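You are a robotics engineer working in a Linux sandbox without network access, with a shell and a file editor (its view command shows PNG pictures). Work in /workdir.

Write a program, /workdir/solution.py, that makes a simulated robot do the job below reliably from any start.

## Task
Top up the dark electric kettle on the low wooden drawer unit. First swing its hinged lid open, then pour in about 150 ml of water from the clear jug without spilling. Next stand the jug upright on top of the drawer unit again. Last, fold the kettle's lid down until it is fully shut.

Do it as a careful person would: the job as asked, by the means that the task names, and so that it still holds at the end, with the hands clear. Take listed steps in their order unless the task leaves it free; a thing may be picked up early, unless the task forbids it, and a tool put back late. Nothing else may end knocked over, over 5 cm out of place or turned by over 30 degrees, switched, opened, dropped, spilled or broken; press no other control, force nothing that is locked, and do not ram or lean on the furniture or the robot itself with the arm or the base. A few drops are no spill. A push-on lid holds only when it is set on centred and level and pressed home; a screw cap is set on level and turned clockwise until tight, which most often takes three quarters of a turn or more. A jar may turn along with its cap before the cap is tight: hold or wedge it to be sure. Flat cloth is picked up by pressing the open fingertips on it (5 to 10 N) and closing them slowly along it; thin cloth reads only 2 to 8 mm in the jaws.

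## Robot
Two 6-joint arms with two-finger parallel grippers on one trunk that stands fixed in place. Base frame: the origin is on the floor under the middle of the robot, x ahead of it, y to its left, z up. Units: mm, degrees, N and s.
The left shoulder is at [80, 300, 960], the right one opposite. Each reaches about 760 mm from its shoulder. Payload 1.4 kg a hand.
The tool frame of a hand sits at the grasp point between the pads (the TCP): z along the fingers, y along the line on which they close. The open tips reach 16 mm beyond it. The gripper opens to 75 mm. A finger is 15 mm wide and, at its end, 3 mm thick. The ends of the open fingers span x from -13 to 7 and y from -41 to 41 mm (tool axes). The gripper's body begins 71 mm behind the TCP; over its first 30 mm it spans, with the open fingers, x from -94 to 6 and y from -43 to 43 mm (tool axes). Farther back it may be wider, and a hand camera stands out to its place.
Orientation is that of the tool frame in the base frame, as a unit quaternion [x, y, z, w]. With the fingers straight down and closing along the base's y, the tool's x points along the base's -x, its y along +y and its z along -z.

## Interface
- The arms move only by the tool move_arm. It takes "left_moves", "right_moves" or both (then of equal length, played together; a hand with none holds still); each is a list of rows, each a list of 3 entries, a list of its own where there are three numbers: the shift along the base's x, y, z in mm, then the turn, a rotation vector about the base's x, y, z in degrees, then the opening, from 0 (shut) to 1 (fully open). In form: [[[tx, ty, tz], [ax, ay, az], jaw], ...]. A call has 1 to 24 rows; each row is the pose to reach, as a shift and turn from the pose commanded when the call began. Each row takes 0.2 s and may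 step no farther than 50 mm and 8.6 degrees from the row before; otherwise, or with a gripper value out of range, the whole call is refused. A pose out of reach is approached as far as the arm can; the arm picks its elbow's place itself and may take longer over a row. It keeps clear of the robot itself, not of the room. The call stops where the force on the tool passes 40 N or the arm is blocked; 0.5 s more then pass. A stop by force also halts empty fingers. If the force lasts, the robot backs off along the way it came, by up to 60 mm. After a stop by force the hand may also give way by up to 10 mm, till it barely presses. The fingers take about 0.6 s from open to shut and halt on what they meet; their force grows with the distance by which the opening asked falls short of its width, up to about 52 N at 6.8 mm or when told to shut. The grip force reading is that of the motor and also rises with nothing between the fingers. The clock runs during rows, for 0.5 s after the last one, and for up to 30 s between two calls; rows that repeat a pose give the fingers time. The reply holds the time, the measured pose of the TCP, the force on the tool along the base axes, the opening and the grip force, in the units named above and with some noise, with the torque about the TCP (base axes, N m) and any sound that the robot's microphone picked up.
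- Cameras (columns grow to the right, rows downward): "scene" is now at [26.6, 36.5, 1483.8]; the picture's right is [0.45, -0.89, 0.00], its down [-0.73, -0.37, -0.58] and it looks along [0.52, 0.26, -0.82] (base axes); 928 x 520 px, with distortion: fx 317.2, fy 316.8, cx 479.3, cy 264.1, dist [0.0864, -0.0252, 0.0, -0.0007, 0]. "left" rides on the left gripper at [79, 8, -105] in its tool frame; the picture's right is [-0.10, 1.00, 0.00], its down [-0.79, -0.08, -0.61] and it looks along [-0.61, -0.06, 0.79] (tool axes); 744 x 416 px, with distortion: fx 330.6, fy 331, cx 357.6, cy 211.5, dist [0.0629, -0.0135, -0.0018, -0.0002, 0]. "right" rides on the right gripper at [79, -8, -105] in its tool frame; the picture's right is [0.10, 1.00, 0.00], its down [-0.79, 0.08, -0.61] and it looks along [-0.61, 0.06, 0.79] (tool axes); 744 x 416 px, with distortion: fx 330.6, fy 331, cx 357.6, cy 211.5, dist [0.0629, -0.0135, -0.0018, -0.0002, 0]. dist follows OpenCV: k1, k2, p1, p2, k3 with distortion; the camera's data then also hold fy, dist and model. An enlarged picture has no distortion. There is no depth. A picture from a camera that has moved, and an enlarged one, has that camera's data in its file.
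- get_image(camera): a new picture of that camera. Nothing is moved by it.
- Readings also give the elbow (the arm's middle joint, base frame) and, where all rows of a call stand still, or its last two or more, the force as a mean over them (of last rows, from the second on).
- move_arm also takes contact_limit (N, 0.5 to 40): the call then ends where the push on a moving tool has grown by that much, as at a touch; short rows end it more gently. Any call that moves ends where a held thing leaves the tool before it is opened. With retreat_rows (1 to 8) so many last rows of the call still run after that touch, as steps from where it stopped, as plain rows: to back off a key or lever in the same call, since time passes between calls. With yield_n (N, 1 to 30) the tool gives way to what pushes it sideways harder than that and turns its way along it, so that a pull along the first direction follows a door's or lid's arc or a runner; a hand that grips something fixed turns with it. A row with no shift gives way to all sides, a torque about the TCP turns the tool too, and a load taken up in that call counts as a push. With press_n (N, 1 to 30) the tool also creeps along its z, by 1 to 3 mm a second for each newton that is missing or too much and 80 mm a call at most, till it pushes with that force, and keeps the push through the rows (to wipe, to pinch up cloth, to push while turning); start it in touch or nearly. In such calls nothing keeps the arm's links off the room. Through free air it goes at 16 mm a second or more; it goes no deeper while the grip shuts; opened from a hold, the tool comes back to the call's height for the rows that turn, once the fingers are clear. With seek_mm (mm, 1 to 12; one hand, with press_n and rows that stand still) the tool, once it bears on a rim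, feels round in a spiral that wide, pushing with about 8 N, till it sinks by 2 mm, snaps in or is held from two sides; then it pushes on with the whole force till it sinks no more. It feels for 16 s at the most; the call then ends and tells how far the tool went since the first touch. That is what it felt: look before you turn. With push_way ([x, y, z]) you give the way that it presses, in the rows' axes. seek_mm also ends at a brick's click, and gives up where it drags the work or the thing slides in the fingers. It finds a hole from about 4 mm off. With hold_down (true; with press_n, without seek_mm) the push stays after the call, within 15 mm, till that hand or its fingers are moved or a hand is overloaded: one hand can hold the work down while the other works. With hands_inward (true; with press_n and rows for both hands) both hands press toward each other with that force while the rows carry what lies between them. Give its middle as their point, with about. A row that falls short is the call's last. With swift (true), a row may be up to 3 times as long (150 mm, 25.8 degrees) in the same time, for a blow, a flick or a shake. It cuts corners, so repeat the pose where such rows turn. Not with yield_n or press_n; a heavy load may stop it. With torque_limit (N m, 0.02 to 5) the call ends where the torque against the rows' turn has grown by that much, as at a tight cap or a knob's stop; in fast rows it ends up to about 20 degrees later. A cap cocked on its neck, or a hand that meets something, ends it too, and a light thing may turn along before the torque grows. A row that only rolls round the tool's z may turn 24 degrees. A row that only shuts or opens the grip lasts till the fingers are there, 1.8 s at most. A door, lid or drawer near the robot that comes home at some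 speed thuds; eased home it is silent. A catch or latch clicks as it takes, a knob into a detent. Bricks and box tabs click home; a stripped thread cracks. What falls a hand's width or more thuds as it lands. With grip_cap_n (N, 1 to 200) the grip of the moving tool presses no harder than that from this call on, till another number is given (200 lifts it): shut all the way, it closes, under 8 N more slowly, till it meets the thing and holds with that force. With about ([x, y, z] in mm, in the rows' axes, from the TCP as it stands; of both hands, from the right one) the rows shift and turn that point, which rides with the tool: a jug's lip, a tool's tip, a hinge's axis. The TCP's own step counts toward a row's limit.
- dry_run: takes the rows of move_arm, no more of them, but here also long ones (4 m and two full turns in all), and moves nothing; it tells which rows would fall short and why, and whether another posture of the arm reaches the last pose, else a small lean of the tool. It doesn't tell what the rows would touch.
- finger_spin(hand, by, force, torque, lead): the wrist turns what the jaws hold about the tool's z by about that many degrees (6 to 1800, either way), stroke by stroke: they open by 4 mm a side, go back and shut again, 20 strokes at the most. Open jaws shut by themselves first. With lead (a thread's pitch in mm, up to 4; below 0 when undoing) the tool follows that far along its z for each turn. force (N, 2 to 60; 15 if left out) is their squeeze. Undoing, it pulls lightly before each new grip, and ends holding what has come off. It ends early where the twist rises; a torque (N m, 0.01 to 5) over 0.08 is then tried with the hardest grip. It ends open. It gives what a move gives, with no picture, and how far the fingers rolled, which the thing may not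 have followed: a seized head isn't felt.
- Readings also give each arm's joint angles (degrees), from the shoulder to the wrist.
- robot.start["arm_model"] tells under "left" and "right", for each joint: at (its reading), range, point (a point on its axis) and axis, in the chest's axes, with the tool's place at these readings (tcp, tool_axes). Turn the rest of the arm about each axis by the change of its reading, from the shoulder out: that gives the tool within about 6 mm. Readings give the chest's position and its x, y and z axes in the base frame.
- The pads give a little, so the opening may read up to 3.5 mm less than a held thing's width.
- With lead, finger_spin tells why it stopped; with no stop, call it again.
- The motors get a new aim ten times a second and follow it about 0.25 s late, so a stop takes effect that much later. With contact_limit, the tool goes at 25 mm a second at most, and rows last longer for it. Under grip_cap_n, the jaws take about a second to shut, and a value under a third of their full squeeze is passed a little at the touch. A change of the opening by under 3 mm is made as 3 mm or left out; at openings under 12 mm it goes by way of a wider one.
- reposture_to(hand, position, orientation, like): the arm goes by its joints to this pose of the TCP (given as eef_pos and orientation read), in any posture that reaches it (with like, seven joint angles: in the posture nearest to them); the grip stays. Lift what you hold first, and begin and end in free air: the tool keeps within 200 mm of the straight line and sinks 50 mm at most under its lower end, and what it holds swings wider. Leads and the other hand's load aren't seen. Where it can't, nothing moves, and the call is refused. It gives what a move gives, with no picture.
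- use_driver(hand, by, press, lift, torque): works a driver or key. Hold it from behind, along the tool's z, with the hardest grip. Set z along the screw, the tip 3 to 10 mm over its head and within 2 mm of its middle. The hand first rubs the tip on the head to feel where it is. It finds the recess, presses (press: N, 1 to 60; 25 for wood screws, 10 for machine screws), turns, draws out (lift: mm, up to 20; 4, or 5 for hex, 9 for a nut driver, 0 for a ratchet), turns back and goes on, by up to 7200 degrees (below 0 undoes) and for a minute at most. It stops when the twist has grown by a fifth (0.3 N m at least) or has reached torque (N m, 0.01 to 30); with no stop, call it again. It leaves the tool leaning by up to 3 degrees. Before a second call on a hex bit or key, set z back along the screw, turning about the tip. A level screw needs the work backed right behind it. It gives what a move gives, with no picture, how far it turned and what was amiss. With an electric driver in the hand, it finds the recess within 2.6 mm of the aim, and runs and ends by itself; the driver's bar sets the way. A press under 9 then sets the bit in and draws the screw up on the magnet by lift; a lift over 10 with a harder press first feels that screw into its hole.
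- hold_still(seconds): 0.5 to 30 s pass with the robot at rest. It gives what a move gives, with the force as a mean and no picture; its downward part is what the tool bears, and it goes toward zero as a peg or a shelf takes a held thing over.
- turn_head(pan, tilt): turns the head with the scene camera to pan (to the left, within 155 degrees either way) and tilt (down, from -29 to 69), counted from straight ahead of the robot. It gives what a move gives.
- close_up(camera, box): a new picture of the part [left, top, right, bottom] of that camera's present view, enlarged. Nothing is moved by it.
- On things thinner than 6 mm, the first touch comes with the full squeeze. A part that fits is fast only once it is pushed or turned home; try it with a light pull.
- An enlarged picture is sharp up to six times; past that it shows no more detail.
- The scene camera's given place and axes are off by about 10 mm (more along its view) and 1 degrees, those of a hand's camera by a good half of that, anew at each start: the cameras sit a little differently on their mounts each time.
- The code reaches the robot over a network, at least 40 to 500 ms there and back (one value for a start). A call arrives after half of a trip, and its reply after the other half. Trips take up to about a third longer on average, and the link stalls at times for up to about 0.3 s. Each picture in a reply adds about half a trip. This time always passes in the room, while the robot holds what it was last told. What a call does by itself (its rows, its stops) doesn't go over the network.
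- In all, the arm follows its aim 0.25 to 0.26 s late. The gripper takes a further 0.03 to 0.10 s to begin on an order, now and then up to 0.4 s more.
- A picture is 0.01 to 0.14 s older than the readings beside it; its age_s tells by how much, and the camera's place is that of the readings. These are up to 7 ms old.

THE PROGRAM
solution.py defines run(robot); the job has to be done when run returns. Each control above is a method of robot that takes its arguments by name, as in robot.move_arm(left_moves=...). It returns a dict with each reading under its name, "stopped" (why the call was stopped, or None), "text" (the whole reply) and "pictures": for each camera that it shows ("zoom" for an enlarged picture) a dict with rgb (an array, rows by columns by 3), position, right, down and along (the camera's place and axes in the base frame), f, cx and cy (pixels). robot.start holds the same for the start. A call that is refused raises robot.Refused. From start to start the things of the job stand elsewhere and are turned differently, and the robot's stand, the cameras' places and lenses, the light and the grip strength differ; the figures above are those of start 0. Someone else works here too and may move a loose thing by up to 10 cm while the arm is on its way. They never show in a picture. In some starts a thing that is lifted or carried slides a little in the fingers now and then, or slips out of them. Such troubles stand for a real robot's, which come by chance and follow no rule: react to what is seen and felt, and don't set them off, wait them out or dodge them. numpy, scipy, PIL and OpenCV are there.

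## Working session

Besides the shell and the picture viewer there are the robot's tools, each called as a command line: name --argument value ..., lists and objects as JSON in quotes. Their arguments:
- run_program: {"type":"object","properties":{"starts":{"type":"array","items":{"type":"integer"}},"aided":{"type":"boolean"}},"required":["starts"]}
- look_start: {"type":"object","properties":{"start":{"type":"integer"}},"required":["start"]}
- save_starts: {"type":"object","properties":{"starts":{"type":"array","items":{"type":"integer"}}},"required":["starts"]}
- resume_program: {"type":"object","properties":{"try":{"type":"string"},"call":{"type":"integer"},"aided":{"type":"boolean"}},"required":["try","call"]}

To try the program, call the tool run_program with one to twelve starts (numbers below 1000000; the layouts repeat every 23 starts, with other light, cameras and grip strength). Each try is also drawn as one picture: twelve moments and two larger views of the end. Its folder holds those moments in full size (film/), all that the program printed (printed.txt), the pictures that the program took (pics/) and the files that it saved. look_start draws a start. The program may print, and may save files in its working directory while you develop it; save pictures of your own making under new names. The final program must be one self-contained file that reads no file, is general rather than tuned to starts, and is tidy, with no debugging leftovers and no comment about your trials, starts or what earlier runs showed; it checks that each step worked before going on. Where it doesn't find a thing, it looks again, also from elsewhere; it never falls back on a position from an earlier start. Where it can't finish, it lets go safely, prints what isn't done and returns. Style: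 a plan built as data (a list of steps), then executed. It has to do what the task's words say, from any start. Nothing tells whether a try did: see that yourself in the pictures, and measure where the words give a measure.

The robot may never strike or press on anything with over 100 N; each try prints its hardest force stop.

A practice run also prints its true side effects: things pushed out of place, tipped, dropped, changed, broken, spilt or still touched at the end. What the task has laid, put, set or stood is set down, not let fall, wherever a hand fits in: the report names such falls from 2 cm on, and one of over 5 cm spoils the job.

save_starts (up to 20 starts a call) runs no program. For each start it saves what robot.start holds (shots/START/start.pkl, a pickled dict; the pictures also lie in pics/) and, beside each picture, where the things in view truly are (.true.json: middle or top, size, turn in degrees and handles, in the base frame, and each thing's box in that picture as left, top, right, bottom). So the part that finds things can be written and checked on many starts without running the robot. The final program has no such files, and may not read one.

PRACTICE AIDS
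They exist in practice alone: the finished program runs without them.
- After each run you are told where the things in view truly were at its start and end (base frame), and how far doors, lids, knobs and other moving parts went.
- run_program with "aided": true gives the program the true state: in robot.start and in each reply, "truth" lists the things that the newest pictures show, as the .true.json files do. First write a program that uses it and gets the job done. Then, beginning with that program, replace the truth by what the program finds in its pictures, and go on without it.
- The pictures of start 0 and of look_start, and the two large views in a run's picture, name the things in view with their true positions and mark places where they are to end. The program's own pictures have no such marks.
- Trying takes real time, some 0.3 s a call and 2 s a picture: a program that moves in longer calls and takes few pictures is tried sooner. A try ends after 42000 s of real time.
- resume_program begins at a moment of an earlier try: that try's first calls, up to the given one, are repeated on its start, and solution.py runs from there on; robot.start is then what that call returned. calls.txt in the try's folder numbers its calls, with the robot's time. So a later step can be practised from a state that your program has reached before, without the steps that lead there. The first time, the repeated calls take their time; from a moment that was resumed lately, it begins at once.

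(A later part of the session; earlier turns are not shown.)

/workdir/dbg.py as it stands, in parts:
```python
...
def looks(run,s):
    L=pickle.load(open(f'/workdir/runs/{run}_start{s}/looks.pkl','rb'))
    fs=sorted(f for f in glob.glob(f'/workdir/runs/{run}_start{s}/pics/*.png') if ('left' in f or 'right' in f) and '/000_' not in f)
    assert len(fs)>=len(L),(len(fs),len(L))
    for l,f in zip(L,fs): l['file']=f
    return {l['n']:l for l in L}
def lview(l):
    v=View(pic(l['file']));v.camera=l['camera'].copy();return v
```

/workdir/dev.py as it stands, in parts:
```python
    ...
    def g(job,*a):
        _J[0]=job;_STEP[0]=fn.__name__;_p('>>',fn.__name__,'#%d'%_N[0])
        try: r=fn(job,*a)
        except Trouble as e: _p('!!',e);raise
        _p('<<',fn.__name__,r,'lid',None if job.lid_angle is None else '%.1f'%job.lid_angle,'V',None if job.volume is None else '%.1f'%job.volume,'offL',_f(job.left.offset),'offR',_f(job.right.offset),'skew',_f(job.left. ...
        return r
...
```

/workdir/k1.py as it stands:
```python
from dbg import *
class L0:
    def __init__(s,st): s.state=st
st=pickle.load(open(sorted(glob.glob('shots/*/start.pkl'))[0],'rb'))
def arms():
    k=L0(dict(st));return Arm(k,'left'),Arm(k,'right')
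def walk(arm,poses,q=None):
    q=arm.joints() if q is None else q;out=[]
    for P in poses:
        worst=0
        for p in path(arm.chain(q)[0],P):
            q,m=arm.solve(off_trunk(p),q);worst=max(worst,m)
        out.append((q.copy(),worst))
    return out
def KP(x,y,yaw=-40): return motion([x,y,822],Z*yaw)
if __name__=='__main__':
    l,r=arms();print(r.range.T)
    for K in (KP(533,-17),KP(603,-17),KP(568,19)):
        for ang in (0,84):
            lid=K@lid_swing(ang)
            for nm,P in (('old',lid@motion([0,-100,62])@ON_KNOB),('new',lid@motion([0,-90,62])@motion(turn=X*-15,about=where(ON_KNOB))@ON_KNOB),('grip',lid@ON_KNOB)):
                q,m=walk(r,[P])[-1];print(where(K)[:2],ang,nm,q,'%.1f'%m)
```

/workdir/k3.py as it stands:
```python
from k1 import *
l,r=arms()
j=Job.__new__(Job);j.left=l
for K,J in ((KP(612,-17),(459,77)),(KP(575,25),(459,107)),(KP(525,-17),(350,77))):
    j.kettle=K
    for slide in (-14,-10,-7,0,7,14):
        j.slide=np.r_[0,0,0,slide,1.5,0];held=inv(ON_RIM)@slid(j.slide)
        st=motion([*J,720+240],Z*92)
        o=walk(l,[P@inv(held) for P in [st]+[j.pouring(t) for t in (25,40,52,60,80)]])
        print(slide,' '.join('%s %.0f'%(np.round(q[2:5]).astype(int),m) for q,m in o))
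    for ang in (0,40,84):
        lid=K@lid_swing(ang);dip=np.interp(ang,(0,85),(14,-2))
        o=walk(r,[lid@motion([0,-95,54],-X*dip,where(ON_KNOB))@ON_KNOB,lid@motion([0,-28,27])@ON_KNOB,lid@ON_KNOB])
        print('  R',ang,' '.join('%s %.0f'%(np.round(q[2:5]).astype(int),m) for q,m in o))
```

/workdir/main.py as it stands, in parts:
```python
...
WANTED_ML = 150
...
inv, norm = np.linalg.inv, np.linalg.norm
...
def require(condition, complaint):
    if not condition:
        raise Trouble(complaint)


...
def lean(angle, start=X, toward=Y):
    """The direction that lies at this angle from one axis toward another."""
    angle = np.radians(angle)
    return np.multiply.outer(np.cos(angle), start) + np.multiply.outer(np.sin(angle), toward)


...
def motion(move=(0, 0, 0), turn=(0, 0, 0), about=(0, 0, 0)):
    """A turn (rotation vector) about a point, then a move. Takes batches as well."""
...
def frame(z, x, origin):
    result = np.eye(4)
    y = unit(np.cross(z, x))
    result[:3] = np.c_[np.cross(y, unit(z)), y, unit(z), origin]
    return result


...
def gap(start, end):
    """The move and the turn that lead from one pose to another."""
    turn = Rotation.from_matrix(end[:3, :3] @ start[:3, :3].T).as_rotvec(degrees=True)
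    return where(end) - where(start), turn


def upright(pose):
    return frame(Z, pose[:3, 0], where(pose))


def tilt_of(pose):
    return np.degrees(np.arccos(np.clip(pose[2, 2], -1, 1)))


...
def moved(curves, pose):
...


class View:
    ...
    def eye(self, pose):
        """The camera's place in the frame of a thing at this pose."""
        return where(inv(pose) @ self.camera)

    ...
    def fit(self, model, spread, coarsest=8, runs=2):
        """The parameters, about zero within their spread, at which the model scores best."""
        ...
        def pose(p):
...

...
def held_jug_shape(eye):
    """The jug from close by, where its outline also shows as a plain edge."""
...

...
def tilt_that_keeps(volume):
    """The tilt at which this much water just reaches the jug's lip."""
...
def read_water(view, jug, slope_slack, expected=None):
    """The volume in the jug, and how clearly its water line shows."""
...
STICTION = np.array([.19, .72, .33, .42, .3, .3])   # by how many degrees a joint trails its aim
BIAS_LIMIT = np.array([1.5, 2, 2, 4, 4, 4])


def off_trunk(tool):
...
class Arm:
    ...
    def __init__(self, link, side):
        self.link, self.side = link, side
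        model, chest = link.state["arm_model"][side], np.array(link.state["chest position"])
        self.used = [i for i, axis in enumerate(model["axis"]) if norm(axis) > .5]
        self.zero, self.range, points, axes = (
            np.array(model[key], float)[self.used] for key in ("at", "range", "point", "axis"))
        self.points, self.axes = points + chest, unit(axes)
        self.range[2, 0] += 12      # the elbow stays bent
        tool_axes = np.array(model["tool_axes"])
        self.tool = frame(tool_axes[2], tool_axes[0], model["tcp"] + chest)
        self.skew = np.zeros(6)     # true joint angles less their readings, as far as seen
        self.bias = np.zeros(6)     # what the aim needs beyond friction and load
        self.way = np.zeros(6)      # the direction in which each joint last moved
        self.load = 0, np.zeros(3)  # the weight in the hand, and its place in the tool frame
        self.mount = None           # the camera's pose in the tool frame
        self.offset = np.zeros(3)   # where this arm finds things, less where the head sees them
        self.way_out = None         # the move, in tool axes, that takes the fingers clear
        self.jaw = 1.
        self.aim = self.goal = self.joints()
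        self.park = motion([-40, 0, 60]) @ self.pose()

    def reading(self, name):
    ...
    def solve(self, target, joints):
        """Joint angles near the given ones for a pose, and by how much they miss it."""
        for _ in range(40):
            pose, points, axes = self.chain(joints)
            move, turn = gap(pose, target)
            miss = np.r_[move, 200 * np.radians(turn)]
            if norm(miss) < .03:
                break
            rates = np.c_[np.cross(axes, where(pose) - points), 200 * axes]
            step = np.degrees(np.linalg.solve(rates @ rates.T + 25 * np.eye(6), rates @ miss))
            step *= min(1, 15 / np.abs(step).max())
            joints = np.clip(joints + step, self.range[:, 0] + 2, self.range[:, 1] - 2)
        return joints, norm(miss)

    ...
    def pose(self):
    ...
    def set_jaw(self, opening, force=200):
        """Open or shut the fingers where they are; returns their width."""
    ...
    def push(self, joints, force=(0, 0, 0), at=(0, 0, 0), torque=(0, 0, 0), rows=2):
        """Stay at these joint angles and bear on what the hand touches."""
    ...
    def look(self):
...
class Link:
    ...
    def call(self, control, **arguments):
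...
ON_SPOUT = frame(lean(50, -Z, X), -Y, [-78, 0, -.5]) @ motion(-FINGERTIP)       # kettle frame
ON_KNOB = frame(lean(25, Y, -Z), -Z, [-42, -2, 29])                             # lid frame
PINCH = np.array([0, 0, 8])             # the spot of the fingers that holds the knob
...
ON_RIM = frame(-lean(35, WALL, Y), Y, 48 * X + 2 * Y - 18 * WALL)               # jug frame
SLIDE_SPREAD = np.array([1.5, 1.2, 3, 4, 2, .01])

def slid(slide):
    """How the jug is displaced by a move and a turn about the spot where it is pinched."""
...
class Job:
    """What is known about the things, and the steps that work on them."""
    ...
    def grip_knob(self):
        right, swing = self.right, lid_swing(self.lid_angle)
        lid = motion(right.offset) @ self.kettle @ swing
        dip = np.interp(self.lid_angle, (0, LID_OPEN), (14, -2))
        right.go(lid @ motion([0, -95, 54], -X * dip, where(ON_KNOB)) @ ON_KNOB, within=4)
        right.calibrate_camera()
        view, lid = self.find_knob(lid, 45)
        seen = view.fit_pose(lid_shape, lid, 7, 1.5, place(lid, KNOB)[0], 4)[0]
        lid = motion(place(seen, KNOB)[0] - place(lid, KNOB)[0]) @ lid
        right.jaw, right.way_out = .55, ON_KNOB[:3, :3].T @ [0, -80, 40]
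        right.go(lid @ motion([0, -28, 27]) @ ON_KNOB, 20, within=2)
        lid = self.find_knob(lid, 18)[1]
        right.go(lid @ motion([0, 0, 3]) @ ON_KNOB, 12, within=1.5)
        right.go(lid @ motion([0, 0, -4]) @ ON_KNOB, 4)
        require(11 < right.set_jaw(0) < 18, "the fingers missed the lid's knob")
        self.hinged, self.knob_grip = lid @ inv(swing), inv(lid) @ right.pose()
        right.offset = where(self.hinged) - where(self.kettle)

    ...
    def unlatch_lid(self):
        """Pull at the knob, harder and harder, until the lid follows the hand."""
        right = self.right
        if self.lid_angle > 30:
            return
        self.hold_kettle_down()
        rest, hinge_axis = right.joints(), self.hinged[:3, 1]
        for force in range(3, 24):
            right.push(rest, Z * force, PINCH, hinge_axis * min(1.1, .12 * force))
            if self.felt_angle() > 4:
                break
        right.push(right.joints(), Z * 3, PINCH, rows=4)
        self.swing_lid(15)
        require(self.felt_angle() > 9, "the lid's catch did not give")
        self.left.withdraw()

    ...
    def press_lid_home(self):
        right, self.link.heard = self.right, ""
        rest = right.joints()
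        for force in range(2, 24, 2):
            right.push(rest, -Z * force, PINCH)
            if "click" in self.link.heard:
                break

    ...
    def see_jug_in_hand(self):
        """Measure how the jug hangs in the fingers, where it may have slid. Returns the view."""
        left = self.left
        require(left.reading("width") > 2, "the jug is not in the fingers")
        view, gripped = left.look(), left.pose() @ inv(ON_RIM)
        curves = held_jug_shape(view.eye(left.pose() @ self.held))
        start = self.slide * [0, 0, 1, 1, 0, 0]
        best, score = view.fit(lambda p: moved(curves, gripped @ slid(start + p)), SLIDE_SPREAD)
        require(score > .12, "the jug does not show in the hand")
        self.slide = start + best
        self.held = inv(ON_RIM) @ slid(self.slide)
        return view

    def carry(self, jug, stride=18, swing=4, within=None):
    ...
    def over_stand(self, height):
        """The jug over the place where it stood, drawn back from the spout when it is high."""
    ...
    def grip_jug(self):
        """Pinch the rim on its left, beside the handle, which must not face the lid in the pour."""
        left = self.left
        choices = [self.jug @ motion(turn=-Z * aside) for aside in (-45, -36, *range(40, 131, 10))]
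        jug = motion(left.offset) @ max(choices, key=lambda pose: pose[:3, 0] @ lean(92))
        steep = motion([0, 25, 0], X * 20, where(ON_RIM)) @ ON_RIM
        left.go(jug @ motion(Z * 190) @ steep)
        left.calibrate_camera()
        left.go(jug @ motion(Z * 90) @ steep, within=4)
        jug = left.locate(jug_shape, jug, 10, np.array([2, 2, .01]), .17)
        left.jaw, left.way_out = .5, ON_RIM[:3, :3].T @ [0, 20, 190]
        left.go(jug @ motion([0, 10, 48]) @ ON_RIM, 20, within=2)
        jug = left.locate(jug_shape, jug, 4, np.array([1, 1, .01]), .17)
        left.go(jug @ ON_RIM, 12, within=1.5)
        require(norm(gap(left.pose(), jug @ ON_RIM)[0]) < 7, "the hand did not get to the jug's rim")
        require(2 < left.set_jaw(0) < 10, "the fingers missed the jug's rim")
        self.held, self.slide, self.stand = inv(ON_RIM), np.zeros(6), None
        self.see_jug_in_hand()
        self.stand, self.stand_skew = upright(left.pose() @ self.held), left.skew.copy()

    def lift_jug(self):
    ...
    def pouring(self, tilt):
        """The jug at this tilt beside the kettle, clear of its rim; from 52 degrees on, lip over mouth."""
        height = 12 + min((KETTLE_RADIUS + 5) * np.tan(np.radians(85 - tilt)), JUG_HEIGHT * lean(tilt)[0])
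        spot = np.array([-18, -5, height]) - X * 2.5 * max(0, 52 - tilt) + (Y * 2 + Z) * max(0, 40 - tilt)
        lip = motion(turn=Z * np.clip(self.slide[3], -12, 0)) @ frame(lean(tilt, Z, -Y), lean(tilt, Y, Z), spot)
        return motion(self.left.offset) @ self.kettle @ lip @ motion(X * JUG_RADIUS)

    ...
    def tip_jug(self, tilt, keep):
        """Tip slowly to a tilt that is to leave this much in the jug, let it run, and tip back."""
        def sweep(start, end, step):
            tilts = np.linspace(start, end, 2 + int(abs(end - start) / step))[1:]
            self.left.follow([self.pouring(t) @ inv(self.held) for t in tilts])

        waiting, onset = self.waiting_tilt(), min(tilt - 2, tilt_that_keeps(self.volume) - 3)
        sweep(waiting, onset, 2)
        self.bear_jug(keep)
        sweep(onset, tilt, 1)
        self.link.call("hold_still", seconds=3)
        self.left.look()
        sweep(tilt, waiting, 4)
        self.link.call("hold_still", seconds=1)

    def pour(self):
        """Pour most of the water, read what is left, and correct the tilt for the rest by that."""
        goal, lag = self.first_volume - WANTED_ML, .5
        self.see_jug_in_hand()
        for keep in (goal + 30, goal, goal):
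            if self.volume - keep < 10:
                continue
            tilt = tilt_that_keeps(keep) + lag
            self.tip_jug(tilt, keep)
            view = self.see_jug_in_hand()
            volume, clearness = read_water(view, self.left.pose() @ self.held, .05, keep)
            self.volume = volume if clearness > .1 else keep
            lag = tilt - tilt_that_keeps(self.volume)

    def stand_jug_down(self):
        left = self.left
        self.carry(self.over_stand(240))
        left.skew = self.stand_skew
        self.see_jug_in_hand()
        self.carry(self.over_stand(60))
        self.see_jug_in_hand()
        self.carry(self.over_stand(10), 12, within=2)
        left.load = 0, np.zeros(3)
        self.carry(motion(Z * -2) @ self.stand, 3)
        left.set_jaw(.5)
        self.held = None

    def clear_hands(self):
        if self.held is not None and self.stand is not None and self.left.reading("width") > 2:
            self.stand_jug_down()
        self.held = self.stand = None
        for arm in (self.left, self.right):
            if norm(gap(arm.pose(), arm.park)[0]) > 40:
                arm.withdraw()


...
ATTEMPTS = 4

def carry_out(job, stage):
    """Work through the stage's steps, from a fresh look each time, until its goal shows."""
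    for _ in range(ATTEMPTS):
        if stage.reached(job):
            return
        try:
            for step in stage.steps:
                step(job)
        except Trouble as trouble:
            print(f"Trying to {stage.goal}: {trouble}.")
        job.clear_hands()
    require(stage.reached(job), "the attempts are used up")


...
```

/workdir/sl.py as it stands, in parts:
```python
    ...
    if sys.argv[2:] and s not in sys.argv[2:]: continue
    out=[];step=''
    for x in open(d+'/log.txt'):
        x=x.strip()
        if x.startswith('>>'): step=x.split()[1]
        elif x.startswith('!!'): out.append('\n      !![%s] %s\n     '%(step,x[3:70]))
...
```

```bash
cd /workdir && python - <<'E'
s=open('main.py').read()
def rep(a,b):
    global s
    assert s.count(a)==1,(s.count(a),a)
    s=s.replace(a,b)
rep('''            step = np.degrees(np.linalg.solve(rates @ rates.T + 25 * np.eye(6), rates @ miss))
            step *= min(1, 15 / np.abs(step).max())
            joints = np.clip(joints + step, self.range[:, 0] + 2, self.range[:, 1] - 2)
''','''            pull = rates @ miss
            rates[(joints <= low) & (pull < 0) | (joints >= high) & (pull > 0)] = 0
            step = np.degrees(np.linalg.solve(rates @ rates.T + 25 * np.eye(6), rates @ miss))
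            joints = np.clip(joints + step * 15 / max(15, np.abs(step).max()), low, high)
''')
rep('''        """Joint angles near the given ones for a pose, and by how much they miss it."""
''','''        """Joint angles near the given ones for a pose, and by how much they miss it."""
        low, high = (self.range + [2, -2]).T
''')
rep('''ON_KNOB = frame(lean(25, Y, -Z), -Z, [-42, -2, 29])  ''','''ON_KNOB = frame(lean(15, Y, -Z), -Z, [-42, -2, 27])  ''')
rep('''(14, -2))''','''(22, 6))''')
open('main.py','w').write(s)
E
python k3.py
```

```text
-14 [82 52 97] 0 [16 74 96] 33 [ 16  66 112] 16 [ 16  56 124] 13 [ 26  37 131] 0 [ 61 -11 146] 0
-10 [87 47 98] 0 [16 73 95] 26 [ 16  64 111] 9 [ 16  51 122] 4 [ 41  26 129] 0 [ 65 -15 144] 0
-7 [ 91  42 100] 0 [16 73 95] 15 [ 28  50 111] 0 [ 28  40 123] 0 [ 46  23 130] 0 [ 66 -16 144] 0
0 [100  32 103] 0 [45 48 95] 0 [ 52  33 112] 0 [ 47  26 123] 0 [ 55  15 130] 0 [ 68 -18 144] 0
7 [108  22 107] 0 [62 33 91] 0 [ 67  19 107] 0 [ 63  11 118] 0 [ 69   1 124] 0 [ 78 -28 137] 0
14 [116  11 111] 0 [74 20 86] 0 [ 78   7 102] 0 [ 74  -1 112] 0 [ 79 -10 117] 0 [ 86 -35 129] 0
  R 0 [112 -14  64] 0 [108 -42  64] 0 [101 -43  66] 0
  R 40 [90 -7 34] 0 [ 87 -26  43] 0 [ 84 -28  47] 0
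  R 84 [ 68 -38  23] 0 [ 52 -31  28] 0 [ 52 -31  31] 0
-14 [85 51 95] 0 [16 80 95] 9 [ 52  43 111] 0 [ 57  30 123] 0 [ 68  16 130] 0 [ 86 -24 145] 0
-10 [91 45 97] 0 [37 60 93] 0 [ 61  36 110] 0 [ 64  23 121] 0 [ 73  11 128] 0 [ 89 -27 143] 0
-7 [95 41 98] 0 [50 52 93] 0 [ 66  32 110] 0 [ 68  20 121] 0 [ 76   8 128] 0 [ 89 -28 143] 0
0 [104  31 101] 0 [70 37 93] 0 [ 77  22 110] 0 [ 76  13 122] 0 [ 81   3 129] 0 [ 91 -30 144] 0
7 [112  20 104] 0 [81 26 88] 0 [ 88  11 105] 0 [ 86   1 116] 0 [ 91  -9 123] 0 [ 98 -38 136] 0
14 [120   9 107] 0 [90 15 83] 0 [ 96   0 100] 0 [ 94 -10 110] 0 [ 98 -19 116] 0 [104 -45 128] 0
  R 0 [117 -18  71] 0 [113 -45  71] 0 [105 -46  72] 0
  R 40 [101 -16  39] 0 [ 96 -32  49] 0 [ 92 -34  52] 0
  R 84 [ 84 -47  27] 0 [ 71 -41  32] 0 [ 69 -40  36] 0
-14 [108  48  99] 0 [47 60 98] 0 [ 62  41 115] 0 [ 63  31 128] 0 [ 71  20 135] 0 [ 87 -19 152] 0
-10 [112  44 102] 0 [58 52 97] 0 [ 70  35 114] 0 [ 69  25 126] 0 [ 77  14 134] 0 [ 90 -23 150] 0
-7 [115  41 104] 0 [66 46 97] 0 [ 74  31 114] 0 [ 73  22 127] 0 [ 79  12 134] 0 [ 91 -24 150] 0
0 [121  33 109] 0 [82 34 98] 0 [ 84  22 116] 0 [ 80  15 128] 0 [ 84   6 135] 0 [ 92 -26 151] 0
7 [127  25 114] 0 [92 23 94] 0 [ 94  10 111] 0 [ 91   2 123] 0 [ 94  -7 129] 0 [100 -36 144] 0
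14 [134  16 119] 0 [100  12  89] 0 [103  -1 106] 0 [ 99 -10 117] 0 [102 -18 123] 0 [107 -44 136] 0
  R 0 [133 -22  69] 0 [130 -53  69] 0 [124 -56  71] 0
  R 40 [116 -18  35] 0 [114 -39  46] 0 [112 -42  49] 0
  R 84 [101 -55  22] 0 [ 92 -51  28] 0 [ 92 -52  33] 0
```

```bash
cd /workdir && sed -i 's/+ (Y \* 2 + Z) \* max(0, 40 - tilt)/+ (Y + Z - X) * max(0, 40 - tilt)/' main.py && cat > v7.py <<'E'
from dbg import *
import re
for a in sys.argv[1:]:
    run,s=a.split(':');L=looks(run,s)
    Vs=[float(x.split()[6]) for x in open(f'runs/{run}_start{s}/log.txt') if x.startswith('<< water_is')]
    out=[]
    for n,l in L.items():
        if l['step']!='pour': continue
        v=lview(l);g=l['tool']@inv(ON_RIM);cur=held_jug_shape(v.eye(l['tool']@l['held']))
        p,sc=v.fit(lambda p:moved(cur,g@slid(p)),SLIDE_SPREAD);J=g@slid(p);t=tilt_of(J)
        if 35<t<50:
            V,c=read_water(v,J,.05);out.append('V%.0f(%.2f;x%.1f y%.1f)'%(V,c,p[0],p[1]))
        elif t>60: out.append('t%.1f/%d'%(t,l['T']['water jug']['tilt']))
    print(a,'head %.0f -> %.0f keeps %.1f:'%(Vs[0],Vs[-1],tilt_that_keeps(Vs[-1])),*out)
E
python v7.py 024:0 024:2 025:3 025:4 025:5 025:6 025:7
```

```text
024:0 head 200 -> 51 keeps 75.0: V193(0.43;x0.5 y-0.5) t65.6/66 t75.7/76 t75.7/76 t75.8/76 t75.8/76 V47(0.18;x0.5 y-0.5)
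024:2 head 260 -> 102 keeps 69.1: V260(0.28;x0.8 y0.4) t60.7/60 t69.1/69 t69.1/69 t69.1/69 t68.9/69 V98(0.18;x0.9 y0.4)
025:3 head 269 -> 104 keeps 68.8: V263(0.21;x-1.1 y0.1) t64.9/65 V151(0.27;x1.2 y2.2) t69.0/69 V104(0.24;x-1.0 y0.0)
025:4 head 249 -> 84 keeps 71.0: V244(0.33;x-1.1 y0.6) t65.8/66 V143(0.28;x-1.0 y0.6) t71.2/72 V78(0.22;x-0.5 y-1.1)
025:5 head 214 -> 72 keeps 72.4: V205(0.37;x0.9 y0.5) t70.6/71 V92(0.25;x1.1 y0.6) t72.3/73 V63(0.16;x1.4 y-3.0)
025:6 head 234 -> 76 keeps 72.0: V234(0.35;x-0.8 y-0.5) t68.4/69 V118(0.29;x1.4 y1.7) t71.7/72 V76(0.20;x1.3 y-1.5)
025:7 head 273 -> 107 keeps 68.5: V263(0.34;x1.1 y1.0) t65.2/66 V139(0.31;x1.2 y1.1) t67.9/69 V109(0.26;x1.2 y1.0)
```

```bash
cd /workdir && python - <<'E'
s=open('main.py').read()
def rep(a,b):
    global s
    assert s.count(a)==1,(s.count(a),a)
    s=s.replace(a,b)
a=s.index("    def pour(self):");b=s.index("    def clear_hands")
s=s[:a]+'''    def pour(self):
        """Pour most of the water, read what is left, and correct the tilt for the rest by that."""
        error = 0
        self.see_jug_in_hand()
        for spare, lag in PORTIONS:
            keep = self.first_volume - WANTED_ML + spare
            if self.volume - keep < 8:
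                continue
            self.tip_jug(tilt_that_keeps(keep) + lag + error, keep)
            view = self.see_jug_in_hand()
            volume, clearness = read_water(view, self.left.pose() @ self.held, .05, keep)
            self.volume = volume + TILTED_SHORTFALL if clearness > .12 else keep
            error += np.clip(.8 * (tilt_that_keeps(keep) - tilt_that_keeps(self.volume)), -2, 2)

    def stand_jug_down(self):
        left = self.left
        if norm(gap(left.pose() @ self.held, self.stand)[0][:2]) > 50:
            self.carry(self.over_stand(240))
        left.skew = self.stand_skew.copy()
        self.see_jug_in_hand()
        self.carry(self.over_stand(45))
        self.see_jug_in_hand()
        self.carry(self.over_stand(10), 12, within=2)
        left.load = NO_LOAD
        self.carry(motion(Z * -2) @ self.stand, 3)
        left.set_jaw(.5)
        self.held = None

'''+s[b:]
rep('''SLIDE_SPREAD =''','''PORTIONS = [(30, 1.), (0, -.1), (0, -.1)]   # the ml held back, and the extra tilt (a dry lip needs more)
TILTED_SHORTFALL = 4                        # how much less water shows in the tilted jug than is in it
SLIDE_SPREAD =''')
rep('''BIAS_LIMIT = np.array([1.5, 2, 2, 4, 4, 4])
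''','''BIAS_LIMIT = np.array([1.5, 2, 2, 4, 4, 4])
NO_LOAD = 0, np.zeros(3)
''')
s=s.replace("self.load = 0, np.zeros(3)  #","self.load = NO_LOAD         #").replace("self.load = 0, np.zeros(3)","self.load = NO_LOAD")
rep('''        require(score > .12, "the jug does not show in the hand")
        self.slide = start + best
        self.held = inv(ON_RIM) @ slid(self.slide)
''','''        if score > .12:
            self.slide = start + best
            self.held = inv(ON_RIM) @ slid(self.slide)
''')
rep('''        self.held, self.slide, self.stand = inv(ON_RIM), np.zeros(6), None
''','''        self.held, self.slide = inv(ON_RIM), np.zeros(6)
        self.stand, self.stand_skew = jug, left.skew.copy()
''')
rep('''        self.stand, self.stand_skew = upright(left.pose() @ self.held), left.skew.copy()
''','''        self.stand = upright(left.pose() @ self.held)
''')
rep('''        rest = right.joints()
        for force in range(2, 24, 2):
            right.push(rest, -Z * force, PINCH)
''','''        rest, hinge_axis = right.joints(), self.hinged[:3, 1]
        for force in range(2, 24, 2):
            right.push(rest, -Z * force, PINCH, -hinge_axis * force / 25)
''')
rep('''        if self.held is not None and self.stand is not None and self.left.reading("width") > 2:
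            self.stand_jug_down()
        self.held = self.stand = None
''','''        """Stand the jug down if it is still held, let go of everything, and park the arms."""
        if self.held is not None and self.left.reading("width") > 2:
            self.stand_jug_down()
        self.held = None
''')
rep('''        self.link.call("hold_still", seconds=3)
        self.left.look()
''','''        self.link.call("hold_still", seconds=3.5)
''')
rep('''def carry_out(job, stage):
    """Work through the stage's steps, from a fresh look each time, until its goal shows."""
    for _ in range(ATTEMPTS):
        if stage.reached(job):
            return
        try:
            for step in stage.steps:
                step(job)
        except Trouble as trouble:
            print(f"Trying to {stage.goal}: {trouble}.")
        job.clear_hands()
''','''def attempt(job, steps):
    """Take the steps in turn; tells whether all of them worked."""
    try:
        for step in steps:
            step(job)
    except Trouble as trouble:
        print(f"Setback: {trouble}.")
        return False
    return True


def carry_out(job, stage):
    """Work through the stage's steps, from a fresh look each time, until its goal shows."""
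    for _ in range(ATTEMPTS):
        if stage.reached(job):
            return
        attempt(job, stage.steps)
        require(any(attempt(job, [Job.clear_hands]) for _ in range(3)), "the hands could not be cleared")
''')
open('main.py','w').write(s)
x=open('sl.py').read()
x=x.replace("    out=[];step=''","    out=[];step='';cnt=0")
x=x.replace("        if x.startswith('>>'): step=x.split()[1]","""        if x.startswith('#'): cnt+=1
        if x.startswith('<< unlatch'): out.append('pop%d'%(cnt-13))
        if x.startswith('<< press_lid'): out.append('press%d%s'%(2*cnt,'' if 'click' in prev else ' NOCLICK'))
        if x.startswith('fit held') : sl=x.split()[8]
        if x.startswith('<< stand_jug'): out.append('slide'+sl)
        prev=x
        if x.startswith('>>'): step=x.split()[1];cnt=0""")
open('sl.py','w').write(x)
E
cat main.py dev.py > solution.py; python -c "import solution"
```

```text
(no output)
```

run_program --starts '[1,8,9,10,11,12]' --aided true

```text
start 1: the program ran to its end; ended at 237 s after 126 calls; force stops 0; side effects: none; picture: runs/026_start1/film.png
truly, at the start (base frame, mm): kettle lid middle [603.0, -17.0, 830.0], turned to -0.0 degrees (shut 0.0, open 85.0); water jug middle [459.0, 77.0, 660.0], turned -139.0 degrees; electric kettle middle [621.0, -32.0, 719.0], turned -40.0 degrees; tissue pack middle [661.0, 187.0, 761.0], turned -137.0 degrees; tissue pack middle [661.0, 187.0, 726.0], turned -133.0 degrees; tissue pack middle [661.0, 187.0, 691.0], turned -137.0 degrees; tissue pack middle [661.0, 187.0, 656.0], turned -133.0 degrees; clear tub middle [668.0, 202.0, 670.0], turned -135.0 degrees; cup lid middle [771.0, -403.0, 894.0], turned -135.0 degrees; takeaway cup middle [771.0,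 -403.0, 805.0], turned -135.0 degrees; pedestal key middle [621.0, -234.0, 538.0], turned -135.0 degrees; pedestal lock middle [636.0, -222.0, 538.0], turned to 90.0 degrees (shut 0.0, open 90.0); small card box middle [827.0, -304.0, 767.0], turned -105.0 degrees; kettle base middle [605.0, -18.0, 611.0], turned -40.0 degrees
truly, at the end (base frame, mm): kettle lid middle [605.0, -16.0, 830.0], turned to -0.0 degrees (shut 0.0, open 85.0); water jug middle [473.0, 67.0, 660.0], turned -135.0 degrees; electric kettle middle [622.0, -31.0, 719.0], turned -39.0 degrees; pedestal top top [678.0, 49.0, 600.0], turned -45.0 degrees; tissue pack middle [661.0, 187.0, 761.0], turned -137.0 degrees; tissue pack middle [661.0, 187.0, 726.0], turned -133.0 degrees; tissue pack middle [661.0, 187.0, 691.0], turned -137.0 degrees; cup lid middle [771.0, -403.0, 894.0], turned -135.0 degrees; tissue pack middle [661.0, 187.0, 656.0], turned -133.0 degrees; clear tub middle [668.0, 202.0, 670.0], turned -135.0 degrees
truly, parts that move: kettle lid turns from 0 (shut) to 85 (open) degrees: -0 at the start, -0 to 83.7 on the way, -0 at the end; pedestal lock turns from 0 (shut) to 90 (open) degrees: 90 at the start, 90 to 90 on the way, 90 at the end; pedestal top drawer slides from 0 (shut) to 330 (open) mm: 0 at the start, 0 to 0 on the way, 0 at the end; desk lamp power button slides from 0 (shut) to 2 (open) mm: -0 at the start, -0 to -0 on the way, -0 at the end; desk lamp head turns from 0 (shut) to 60 (open) degrees: 48 at the start, 48 to 48 on the way, 48 at the end; pedestal middle drawer slides from 0 (shut) to 330 (open) mm: 0 at the start, 0 to 0 on the way, 0 at the end
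Done: about 146 ml poured, the jug stands, the lid is shut.

start 8: the program ran to its end; ended at 144 s after 76 calls; force stops 0; side effects: none; picture: runs/026_start8/film.png
truly, at the start (base frame, mm): kettle lid middle [533.0, -17.0, 830.0], turned to -0.0 degrees (shut 0.0, open 85.0); water jug middle [413.0, 112.0, 660.0], turned -139.0 degrees; electric kettle middle [551.0, -32.0, 719.0], turned -40.0 degrees; pedestal top top [607.0, 49.0, 600.0], turned -45.0 degrees; tissue pack middle [590.0, 187.0, 761.0], turned -137.0 degrees; tissue pack middle [590.0, 187.0, 726.0], turned -133.0 degrees; tissue pack middle [590.0, 187.0, 691.0], turned -137.0 degrees; cup lid middle [700.0, -403.0, 894.0], turned -135.0 degrees; tissue pack middle [590.0, 187.0, 656.0], turned -133.0 degrees; clear tub middle [598.0, 202.0, 670.0], turned -135.0 degrees; takeaway cup middle [700.0, -403.0, 805.0], turned -135.0 degrees; tissue pack middle [590.0, 187.0, 621.0], turned -137.0 degrees; small card box middle [757.0, -304.0, 767.0], turned -105.0 degrees; pedestal key middle [550.0, -234.0, 538.0], turned -135.0 degrees; kettle switch middle [617.0, -88.0, 639.0], turned to 0.0 degrees (shut 0.0, open 14.0); pedestal lock middle [565.0, -222.0, 538.0], turned to 90.0 degrees (shut 0.0, open 90.0)
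truly, at the end (base frame, mm): kettle lid middle [533.0, -17.0, 830.0], turned to -0.0 degrees (shut 0.0, open 85.0); water jug middle [413.0, 112.0, 660.0], turned -139.0 degrees; electric kettle middle [551.0, -32.0, 719.0], turned -40.0 degrees; tissue pack middle [590.0, 187.0, 761.0], turned -137.0 degrees; tissue pack middle [590.0, 187.0, 726.0], turned -133.0 degrees; cup lid middle [700.0, -403.0, 894.0], turned -135.0 degrees; tissue pack middle [590.0, 187.0, 691.0], turned -137.0 degrees; takeaway cup middle [700.0, -403.0, 805.0], turned -135.0 degrees; tissue pack middle [590.0, 187.0, 656.0], turned -133.0 degrees; clear tub middle [598.0, 202.0, 670.0], turned -135.0 degrees; tissue pack middle [590.0, 187.0, 621.0], turned -137.0 degrees; small card box middle [757.0, -304.0, 767.0], turned -105.0 degrees
truly, parts that move: kettle lid turns from 0 (shut) to 85 (open) degrees: -0 at the start, -0 to -0 on the way, -0 at the end; kettle switch turns from 0 (shut) to 14 (open) degrees: 0 at the start, 0 to 0 on the way, 0 at the end; pedestal lock turns from 0 (shut) to 90 (open) degrees: 90 at the start, 90 to 90 on the way, 90 at the end; pedestal top drawer slides from 0 (shut) to 330 (open) mm: 0 at the start, 0 to 0 on the way, 0 at the end
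Setback: the lid's knob does not show in the right camera.
Setback: the lid's knob does not show in the right camera.
Setback: the lid's knob does not show in the right camera.
Setback: the lid's knob does not show in the right camera.
Stopped, as the attempts are used up. Not done: open the lid; pour the water and stand the jug down; shut the lid.

start 9: the program ran to its end; ended at 292 s after 162 calls; force stops 0; side effects: none; picture: runs/026_start9/film.png
truly, at the start (base frame, mm): kettle lid middle [533.0, -17.0, 830.0], turned to -0.0 degrees (shut 0.0, open 85.0); water jug middle [397.0, 99.0, 660.0], turned -142.0 degrees; electric kettle middle [551.0, -32.0, 719.0], turned -40.0 degrees; pedestal top top [607.0, 49.0, 600.0], turned -45.0 degrees; tissue pack middle [590.0, 187.0, 761.0], turned -137.0 degrees; tissue pack middle [590.0, 187.0, 726.0], turned -133.0 degrees; tissue pack middle [590.0, 187.0, 691.0], turned -137.0 degrees; cup lid middle [700.0, -403.0, 894.0], turned -135.0 degrees; tissue pack middle [590.0, 187.0, 656.0], turned -133.0 degrees; clear tub middle [598.0, 202.0, 670.0], turned -135.0 degrees; takeaway cup middle [700.0, -403.0, 805.0], turned -135.0 degrees; tissue pack middle [590.0, 187.0, 621.0], turned -137.0 degrees; small card box middle [757.0, -304.0, 767.0], turned -105.0 degrees; pedestal key middle [550.0, -234.0, 538.0], turned -135.0 degrees; pedestal lock middle [565.0, -222.0, 538.0], turned to 90.0 degrees (shut 0.0, open 90.0); kettle switch middle [617.0, -88.0, 639.0], turned to 0.0 degrees (shut 0.0, open 14.0)
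truly, at the end (base frame, mm): kettle lid middle [532.0, -16.0, 830.0], turned to -0.0 degrees (shut 0.0, open 85.0); water jug middle [406.0, 91.0, 660.0], turned -141.0 degrees; electric kettle middle [550.0, -32.0, 720.0], turned -40.0 degrees; pedestal top top [607.0, 49.0, 600.0], turned -45.0 degrees; tissue pack middle [590.0, 187.0, 761.0], turned -137.0 degrees; tissue pack middle [590.0, 187.0, 726.0], turned -133.0 degrees; tissue pack middle [590.0, 187.0, 691.0], turned -137.0 degrees; cup lid middle [700.0, -403.0, 894.0], turned -135.0 degrees; takeaway cup middle [700.0, -403.0, 805.0], turned -135.0 degrees; tissue pack middle [590.0, 187.0, 656.0], turned -133.0 degrees; clear tub middle [598.0, 202.0, 670.0], turned -135.0 degrees; tissue pack middle [590.0, 187.0, 621.0], turned -137.0 degrees; small card box middle [757.0, -304.0, 767.0], turned -105.0 degrees
truly, parts that move: kettle lid turns from 0 (shut) to 85 (open) degrees: -0 at the start, -0 to 85 on the way, -0 at the end; pedestal lock turns from 0 (shut) to 90 (open) degrees: 90 at the start, 90 to 90 on the way, 90 at the end; kettle switch turns from 0 (shut) to 14 (open) degrees: 0 at the start, 0 to 0 on the way, 0 at the end; pedestal top drawer slides from 0 (shut) to 330 (open) mm: 0 at the start, 0 to 0 on the way, 0 at the end; desk lamp head turns from 0 (shut) to 60 (open) degrees: 48 at the start, 48 to 48 on the way, 48 at the end; desk lamp power button slides from 0 (shut) to 2 (open) mm: -0 at the start, -0 to -0 on the way, -0 at the end; pedestal middle drawer slides from 0 (shut) to 330 (open) mm: 0 at the start, 0 to 0 on the way, 0 at the end
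Setback: the lid's knob does not show in the right camera.
Setback: the lid's knob does not show in the right camera.
Done: about 149 ml poured, the jug stands, the lid is shut.

start 10: the program ran to its end; ended at 210 s after 130 calls; force stops 0; side effects: none; picture: runs/026_start10/film.png
truly, at the start (base frame, mm): kettle lid middle [533.0, -17.0, 830.0], turned to -0.0 degrees (shut 0.0, open 85.0); water jug middle [369.0, 54.0, 660.0], turned 39.0 degrees; electric kettle middle [551.0, -32.0, 719.0], turned -40.0 degrees; pedestal top top [607.0, 49.0, 600.0], turned -45.0 degrees; tissue pack middle [590.0, 187.0, 761.0], turned -137.0 degrees; tissue pack middle [590.0, 187.0, 726.0], turned -133.0 degrees; tissue pack middle [590.0, 187.0, 691.0], turned -137.0 degrees; cup lid middle [700.0, -403.0, 894.0], turned -135.0 degrees; tissue pack middle [590.0, 187.0, 656.0], turned -133.0 degrees; clear tub middle [598.0, 202.0, 670.0], turned -135.0 degrees; takeaway cup middle [700.0, -403.0, 805.0], turned -135.0 degrees; tissue pack middle [590.0, 187.0, 621.0], turned -137.0 degrees; small card box middle [757.0, -304.0, 767.0], turned -105.0 degrees; pedestal key middle [550.0, -234.0, 538.0], turned -135.0 degrees; kettle switch middle [617.0, -88.0, 639.0], turned to 0.0 degrees (shut 0.0, open 14.0); pedestal lock middle [565.0, -222.0, 538.0], turned to 90.0 degrees (shut 0.0, open 90.0)
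truly, at the end (base frame, mm): kettle lid middle [533.0, -15.0, 830.0], turned to -0.0 degrees (shut 0.0, open 85.0); water jug middle [366.0, 85.0, 660.0], turned 56.0 degrees; electric kettle middle [551.0, -31.0, 720.0], turned -38.0 degrees; tissue pack middle [590.0, 187.0, 761.0], turned -137.0 degrees; tissue pack middle [590.0, 187.0, 726.0], turned -133.0 degrees; tissue pack middle [590.0, 187.0, 691.0], turned -137.0 degrees; cup lid middle [700.0, -403.0, 894.0], turned -135.0 degrees; takeaway cup middle [700.0, -403.0, 805.0], turned -135.0 degrees; tissue pack middle [590.0, 187.0, 656.0], turned -133.0 degrees; clear tub middle [598.0, 202.0, 670.0], turned -135.0 degrees; tissue pack middle [590.0, 187.0, 621.0], turned -137.0 degrees; small card box middle [757.0, -304.0, 767.0], turned -105.0 degrees; pedestal key middle [550.0, -234.0, 538.0], turned -135.0 degrees
truly, parts that move: kettle lid turns from 0 (shut) to 85 (open) degrees: -0 at the start, -0 to 85 on the way, -0 at the end; kettle switch turns from 0 (shut) to 14 (open) degrees: 0 at the start, 0 to 0 on the way, 0 at the end; pedestal lock turns from 0 (shut) to 90 (open) degrees: 90 at the start, 90 to 90 on the way, 90 at the end; pedestal top drawer slides from 0 (shut) to 330 (open) mm: 0 at the start, 0 to 0 on the way, 0 at the end; desk lamp head turns from 0 (shut) to 60 (open) degrees: 48 at the start, 48 to 48 on the way, 48 at the end; desk lamp power button slides from 0 (shut) to 2 (open) mm: -0 at the start, -0 to -0 on the way, -0 at the end; pedestal middle drawer slides from 0 (shut) to 330 (open) mm: 0 at the start, 0 to 0 on the way, 0 at the end
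Done: about 154 ml poured, the jug stands, the lid is shut.

start 11: the program ran to its end; ended at 146 s after 79 calls; force stops 0; side effects: none; picture: runs/026_start11/film.png
truly, at the start (base frame, mm): kettle lid middle [533.0, -17.0, 830.0], turned to -0.0 degrees (shut 0.0, open 85.0); water jug middle [390.0, 94.0, 660.0], turned 46.0 degrees; electric kettle middle [551.0, -32.0, 719.0], turned -40.0 degrees; pedestal top top [607.0, 49.0, 600.0], turned -45.0 degrees; tissue pack middle [590.0, 187.0, 761.0], turned -137.0 degrees; tissue pack middle [590.0, 187.0, 726.0], turned -133.0 degrees; tissue pack middle [590.0, 187.0, 691.0], turned -137.0 degrees; cup lid middle [700.0, -403.0, 894.0], turned -135.0 degrees; tissue pack middle [590.0, 187.0, 656.0], turned -133.0 degrees; clear tub middle [598.0, 202.0, 670.0], turned -135.0 degrees; takeaway cup middle [700.0, -403.0, 805.0], turned -135.0 degrees; tissue pack middle [590.0, 187.0, 621.0], turned -137.0 degrees; small card box middle [757.0, -304.0, 767.0], turned -105.0 degrees; pedestal key middle [550.0, -234.0, 538.0], turned -135.0 degrees; pedestal lock middle [565.0, -222.0, 538.0], turned to 90.0 degrees (shut 0.0, open 90.0); kettle switch middle [617.0, -88.0, 639.0], turned to 0.0 degrees (shut 0.0, open 14.0)
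truly, at the end (base frame, mm): kettle lid middle [533.0, -17.0, 830.0], turned to -0.0 degrees (shut 0.0, open 85.0); water jug middle [390.0, 94.0, 660.0], turned 46.0 degrees; electric kettle middle [551.0, -32.0, 719.0], turned -40.0 degrees; tissue pack middle [590.0, 187.0, 761.0], turned -137.0 degrees; tissue pack middle [590.0, 187.0, 726.0], turned -133.0 degrees; cup lid middle [700.0, -403.0, 894.0], turned -135.0 degrees; tissue pack middle [590.0, 187.0, 691.0], turned -137.0 degrees; takeaway cup middle [700.0, -403.0, 805.0], turned -135.0 degrees; tissue pack middle [590.0, 187.0, 656.0], turned -133.0 degrees; clear tub middle [598.0, 202.0, 670.0], turned -135.0 degrees; tissue pack middle [590.0, 187.0, 621.0], turned -137.0 degrees; small card box middle [757.0, -304.0, 767.0], turned -105.0 degrees; pedestal key middle [550.0, -234.0, 538.0], turned -135.0 degrees
truly, parts that move: kettle lid turns from 0 (shut) to 85 (open) degrees: -0 at the start, -0 to -0 on the way, -0 at the end; pedestal lock turns from 0 (shut) to 90 (open) degrees: 90 at the start, 90 to 90 on the way, 90 at the end; kettle switch turns from 0 (shut) to 14 (open) degrees: 0 at the start, 0 to 0 on the way, 0 at the end; pedestal top drawer slides from 0 (shut) to 330 (open) mm: 0 at the start, 0 to 0 on the way, 0 at the end
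Setback: the lid's knob does not show in the right camera.
Setback: the lid's knob does not show in the right camera.
Setback: the lid's knob does not show in the right camera.
Setback: the lid's knob does not show in the right camera.
Stopped, as the attempts are used up. Not done: open the lid; pour the water and stand the jug down; shut the lid.

start 12: the program ran to its end; ended at 172 s after 75 calls; force stops 0; side effects: none; picture: runs/026_start12/film.png
truly, at the start (base frame, mm): kettle lid middle [533.0, -17.0, 830.0], turned to -0.0 degrees (shut 0.0, open 85.0); water jug middle [422.0, 113.0, 660.0], turned 47.0 degrees; electric kettle middle [551.0, -32.0, 719.0], turned -40.0 degrees; pedestal top top [607.0, 49.0, 600.0], turned -45.0 degrees; tissue pack middle [590.0, 187.0, 761.0], turned -137.0 degrees; tissue pack middle [590.0, 187.0, 726.0], turned -133.0 degrees; tissue pack middle [590.0, 187.0, 691.0], turned -137.0 degrees; tissue pack middle [590.0, 187.0, 656.0], turned -133.0 degrees; cup lid middle [700.0, -403.0, 894.0], turned -135.0 degrees; clear tub middle [598.0, 202.0, 670.0], turned -135.0 degrees; takeaway cup middle [700.0, -403.0, 805.0], turned -135.0 degrees; tissue pack middle [590.0, 187.0, 621.0], turned -137.0 degrees; small card box middle [757.0, -304.0, 767.0], turned -105.0 degrees; pedestal key middle [550.0, -234.0, 538.0], turned -135.0 degrees; pedestal lock middle [565.0, -222.0, 538.0], turned to 90.0 degrees (shut 0.0, open 90.0); kettle switch middle [617.0, -88.0, 639.0], turned to 0.0 degrees (shut 0.0, open 14.0)
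truly, at the end (base frame, mm): kettle lid middle [533.0, -17.0, 830.0], turned to -0.0 degrees (shut 0.0, open 85.0); water jug middle [422.0, 113.0, 660.0], turned 47.0 degrees; electric kettle middle [551.0, -32.0, 719.0], turned -40.0 degrees; tissue pack middle [590.0, 187.0, 761.0], turned -137.0 degrees; tissue pack middle [590.0, 187.0, 726.0], turned -133.0 degrees; tissue pack middle [590.0, 187.0, 691.0], turned -137.0 degrees; cup lid middle [700.0, -403.0, 894.0], turned -135.0 degrees; tissue pack middle [590.0, 187.0, 656.0], turned -133.0 degrees; clear tub middle [598.0, 202.0, 670.0], turned -135.0 degrees; takeaway cup middle [700.0, -403.0, 805.0], turned -135.0 degrees; tissue pack middle [590.0, 187.0, 621.0], turned -137.0 degrees; small card box middle [757.0, -304.0, 767.0], turned -105.0 degrees
truly, parts that move: kettle lid turns from 0 (shut) to 85 (open) degrees: -0 at the start, -0 to -0 on the way, -0 at the end; pedestal lock turns from 0 (shut) to 90 (open) degrees: 90 at the start, 90 to 90 on the way, 90 at the end; kettle switch turns from 0 (shut) to 14 (open) degrees: 0 at the start, 0 to 0 on the way, 0 at the end; pedestal top drawer slides from 0 (shut) to 330 (open) mm: 0 at the start, 0 to 0 on the way, 0 at the end
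Setback: the lid's knob does not show in the right camera.
Setback: the lid's knob does not show in the right camera.
Setback: the lid's knob does not show in the right camera.
Setback: the lid's knob does not show in the right camera.
Stopped, as the attempts are used up. Not done: open the lid; pour the water and stand the jug down; shut the lid.
```

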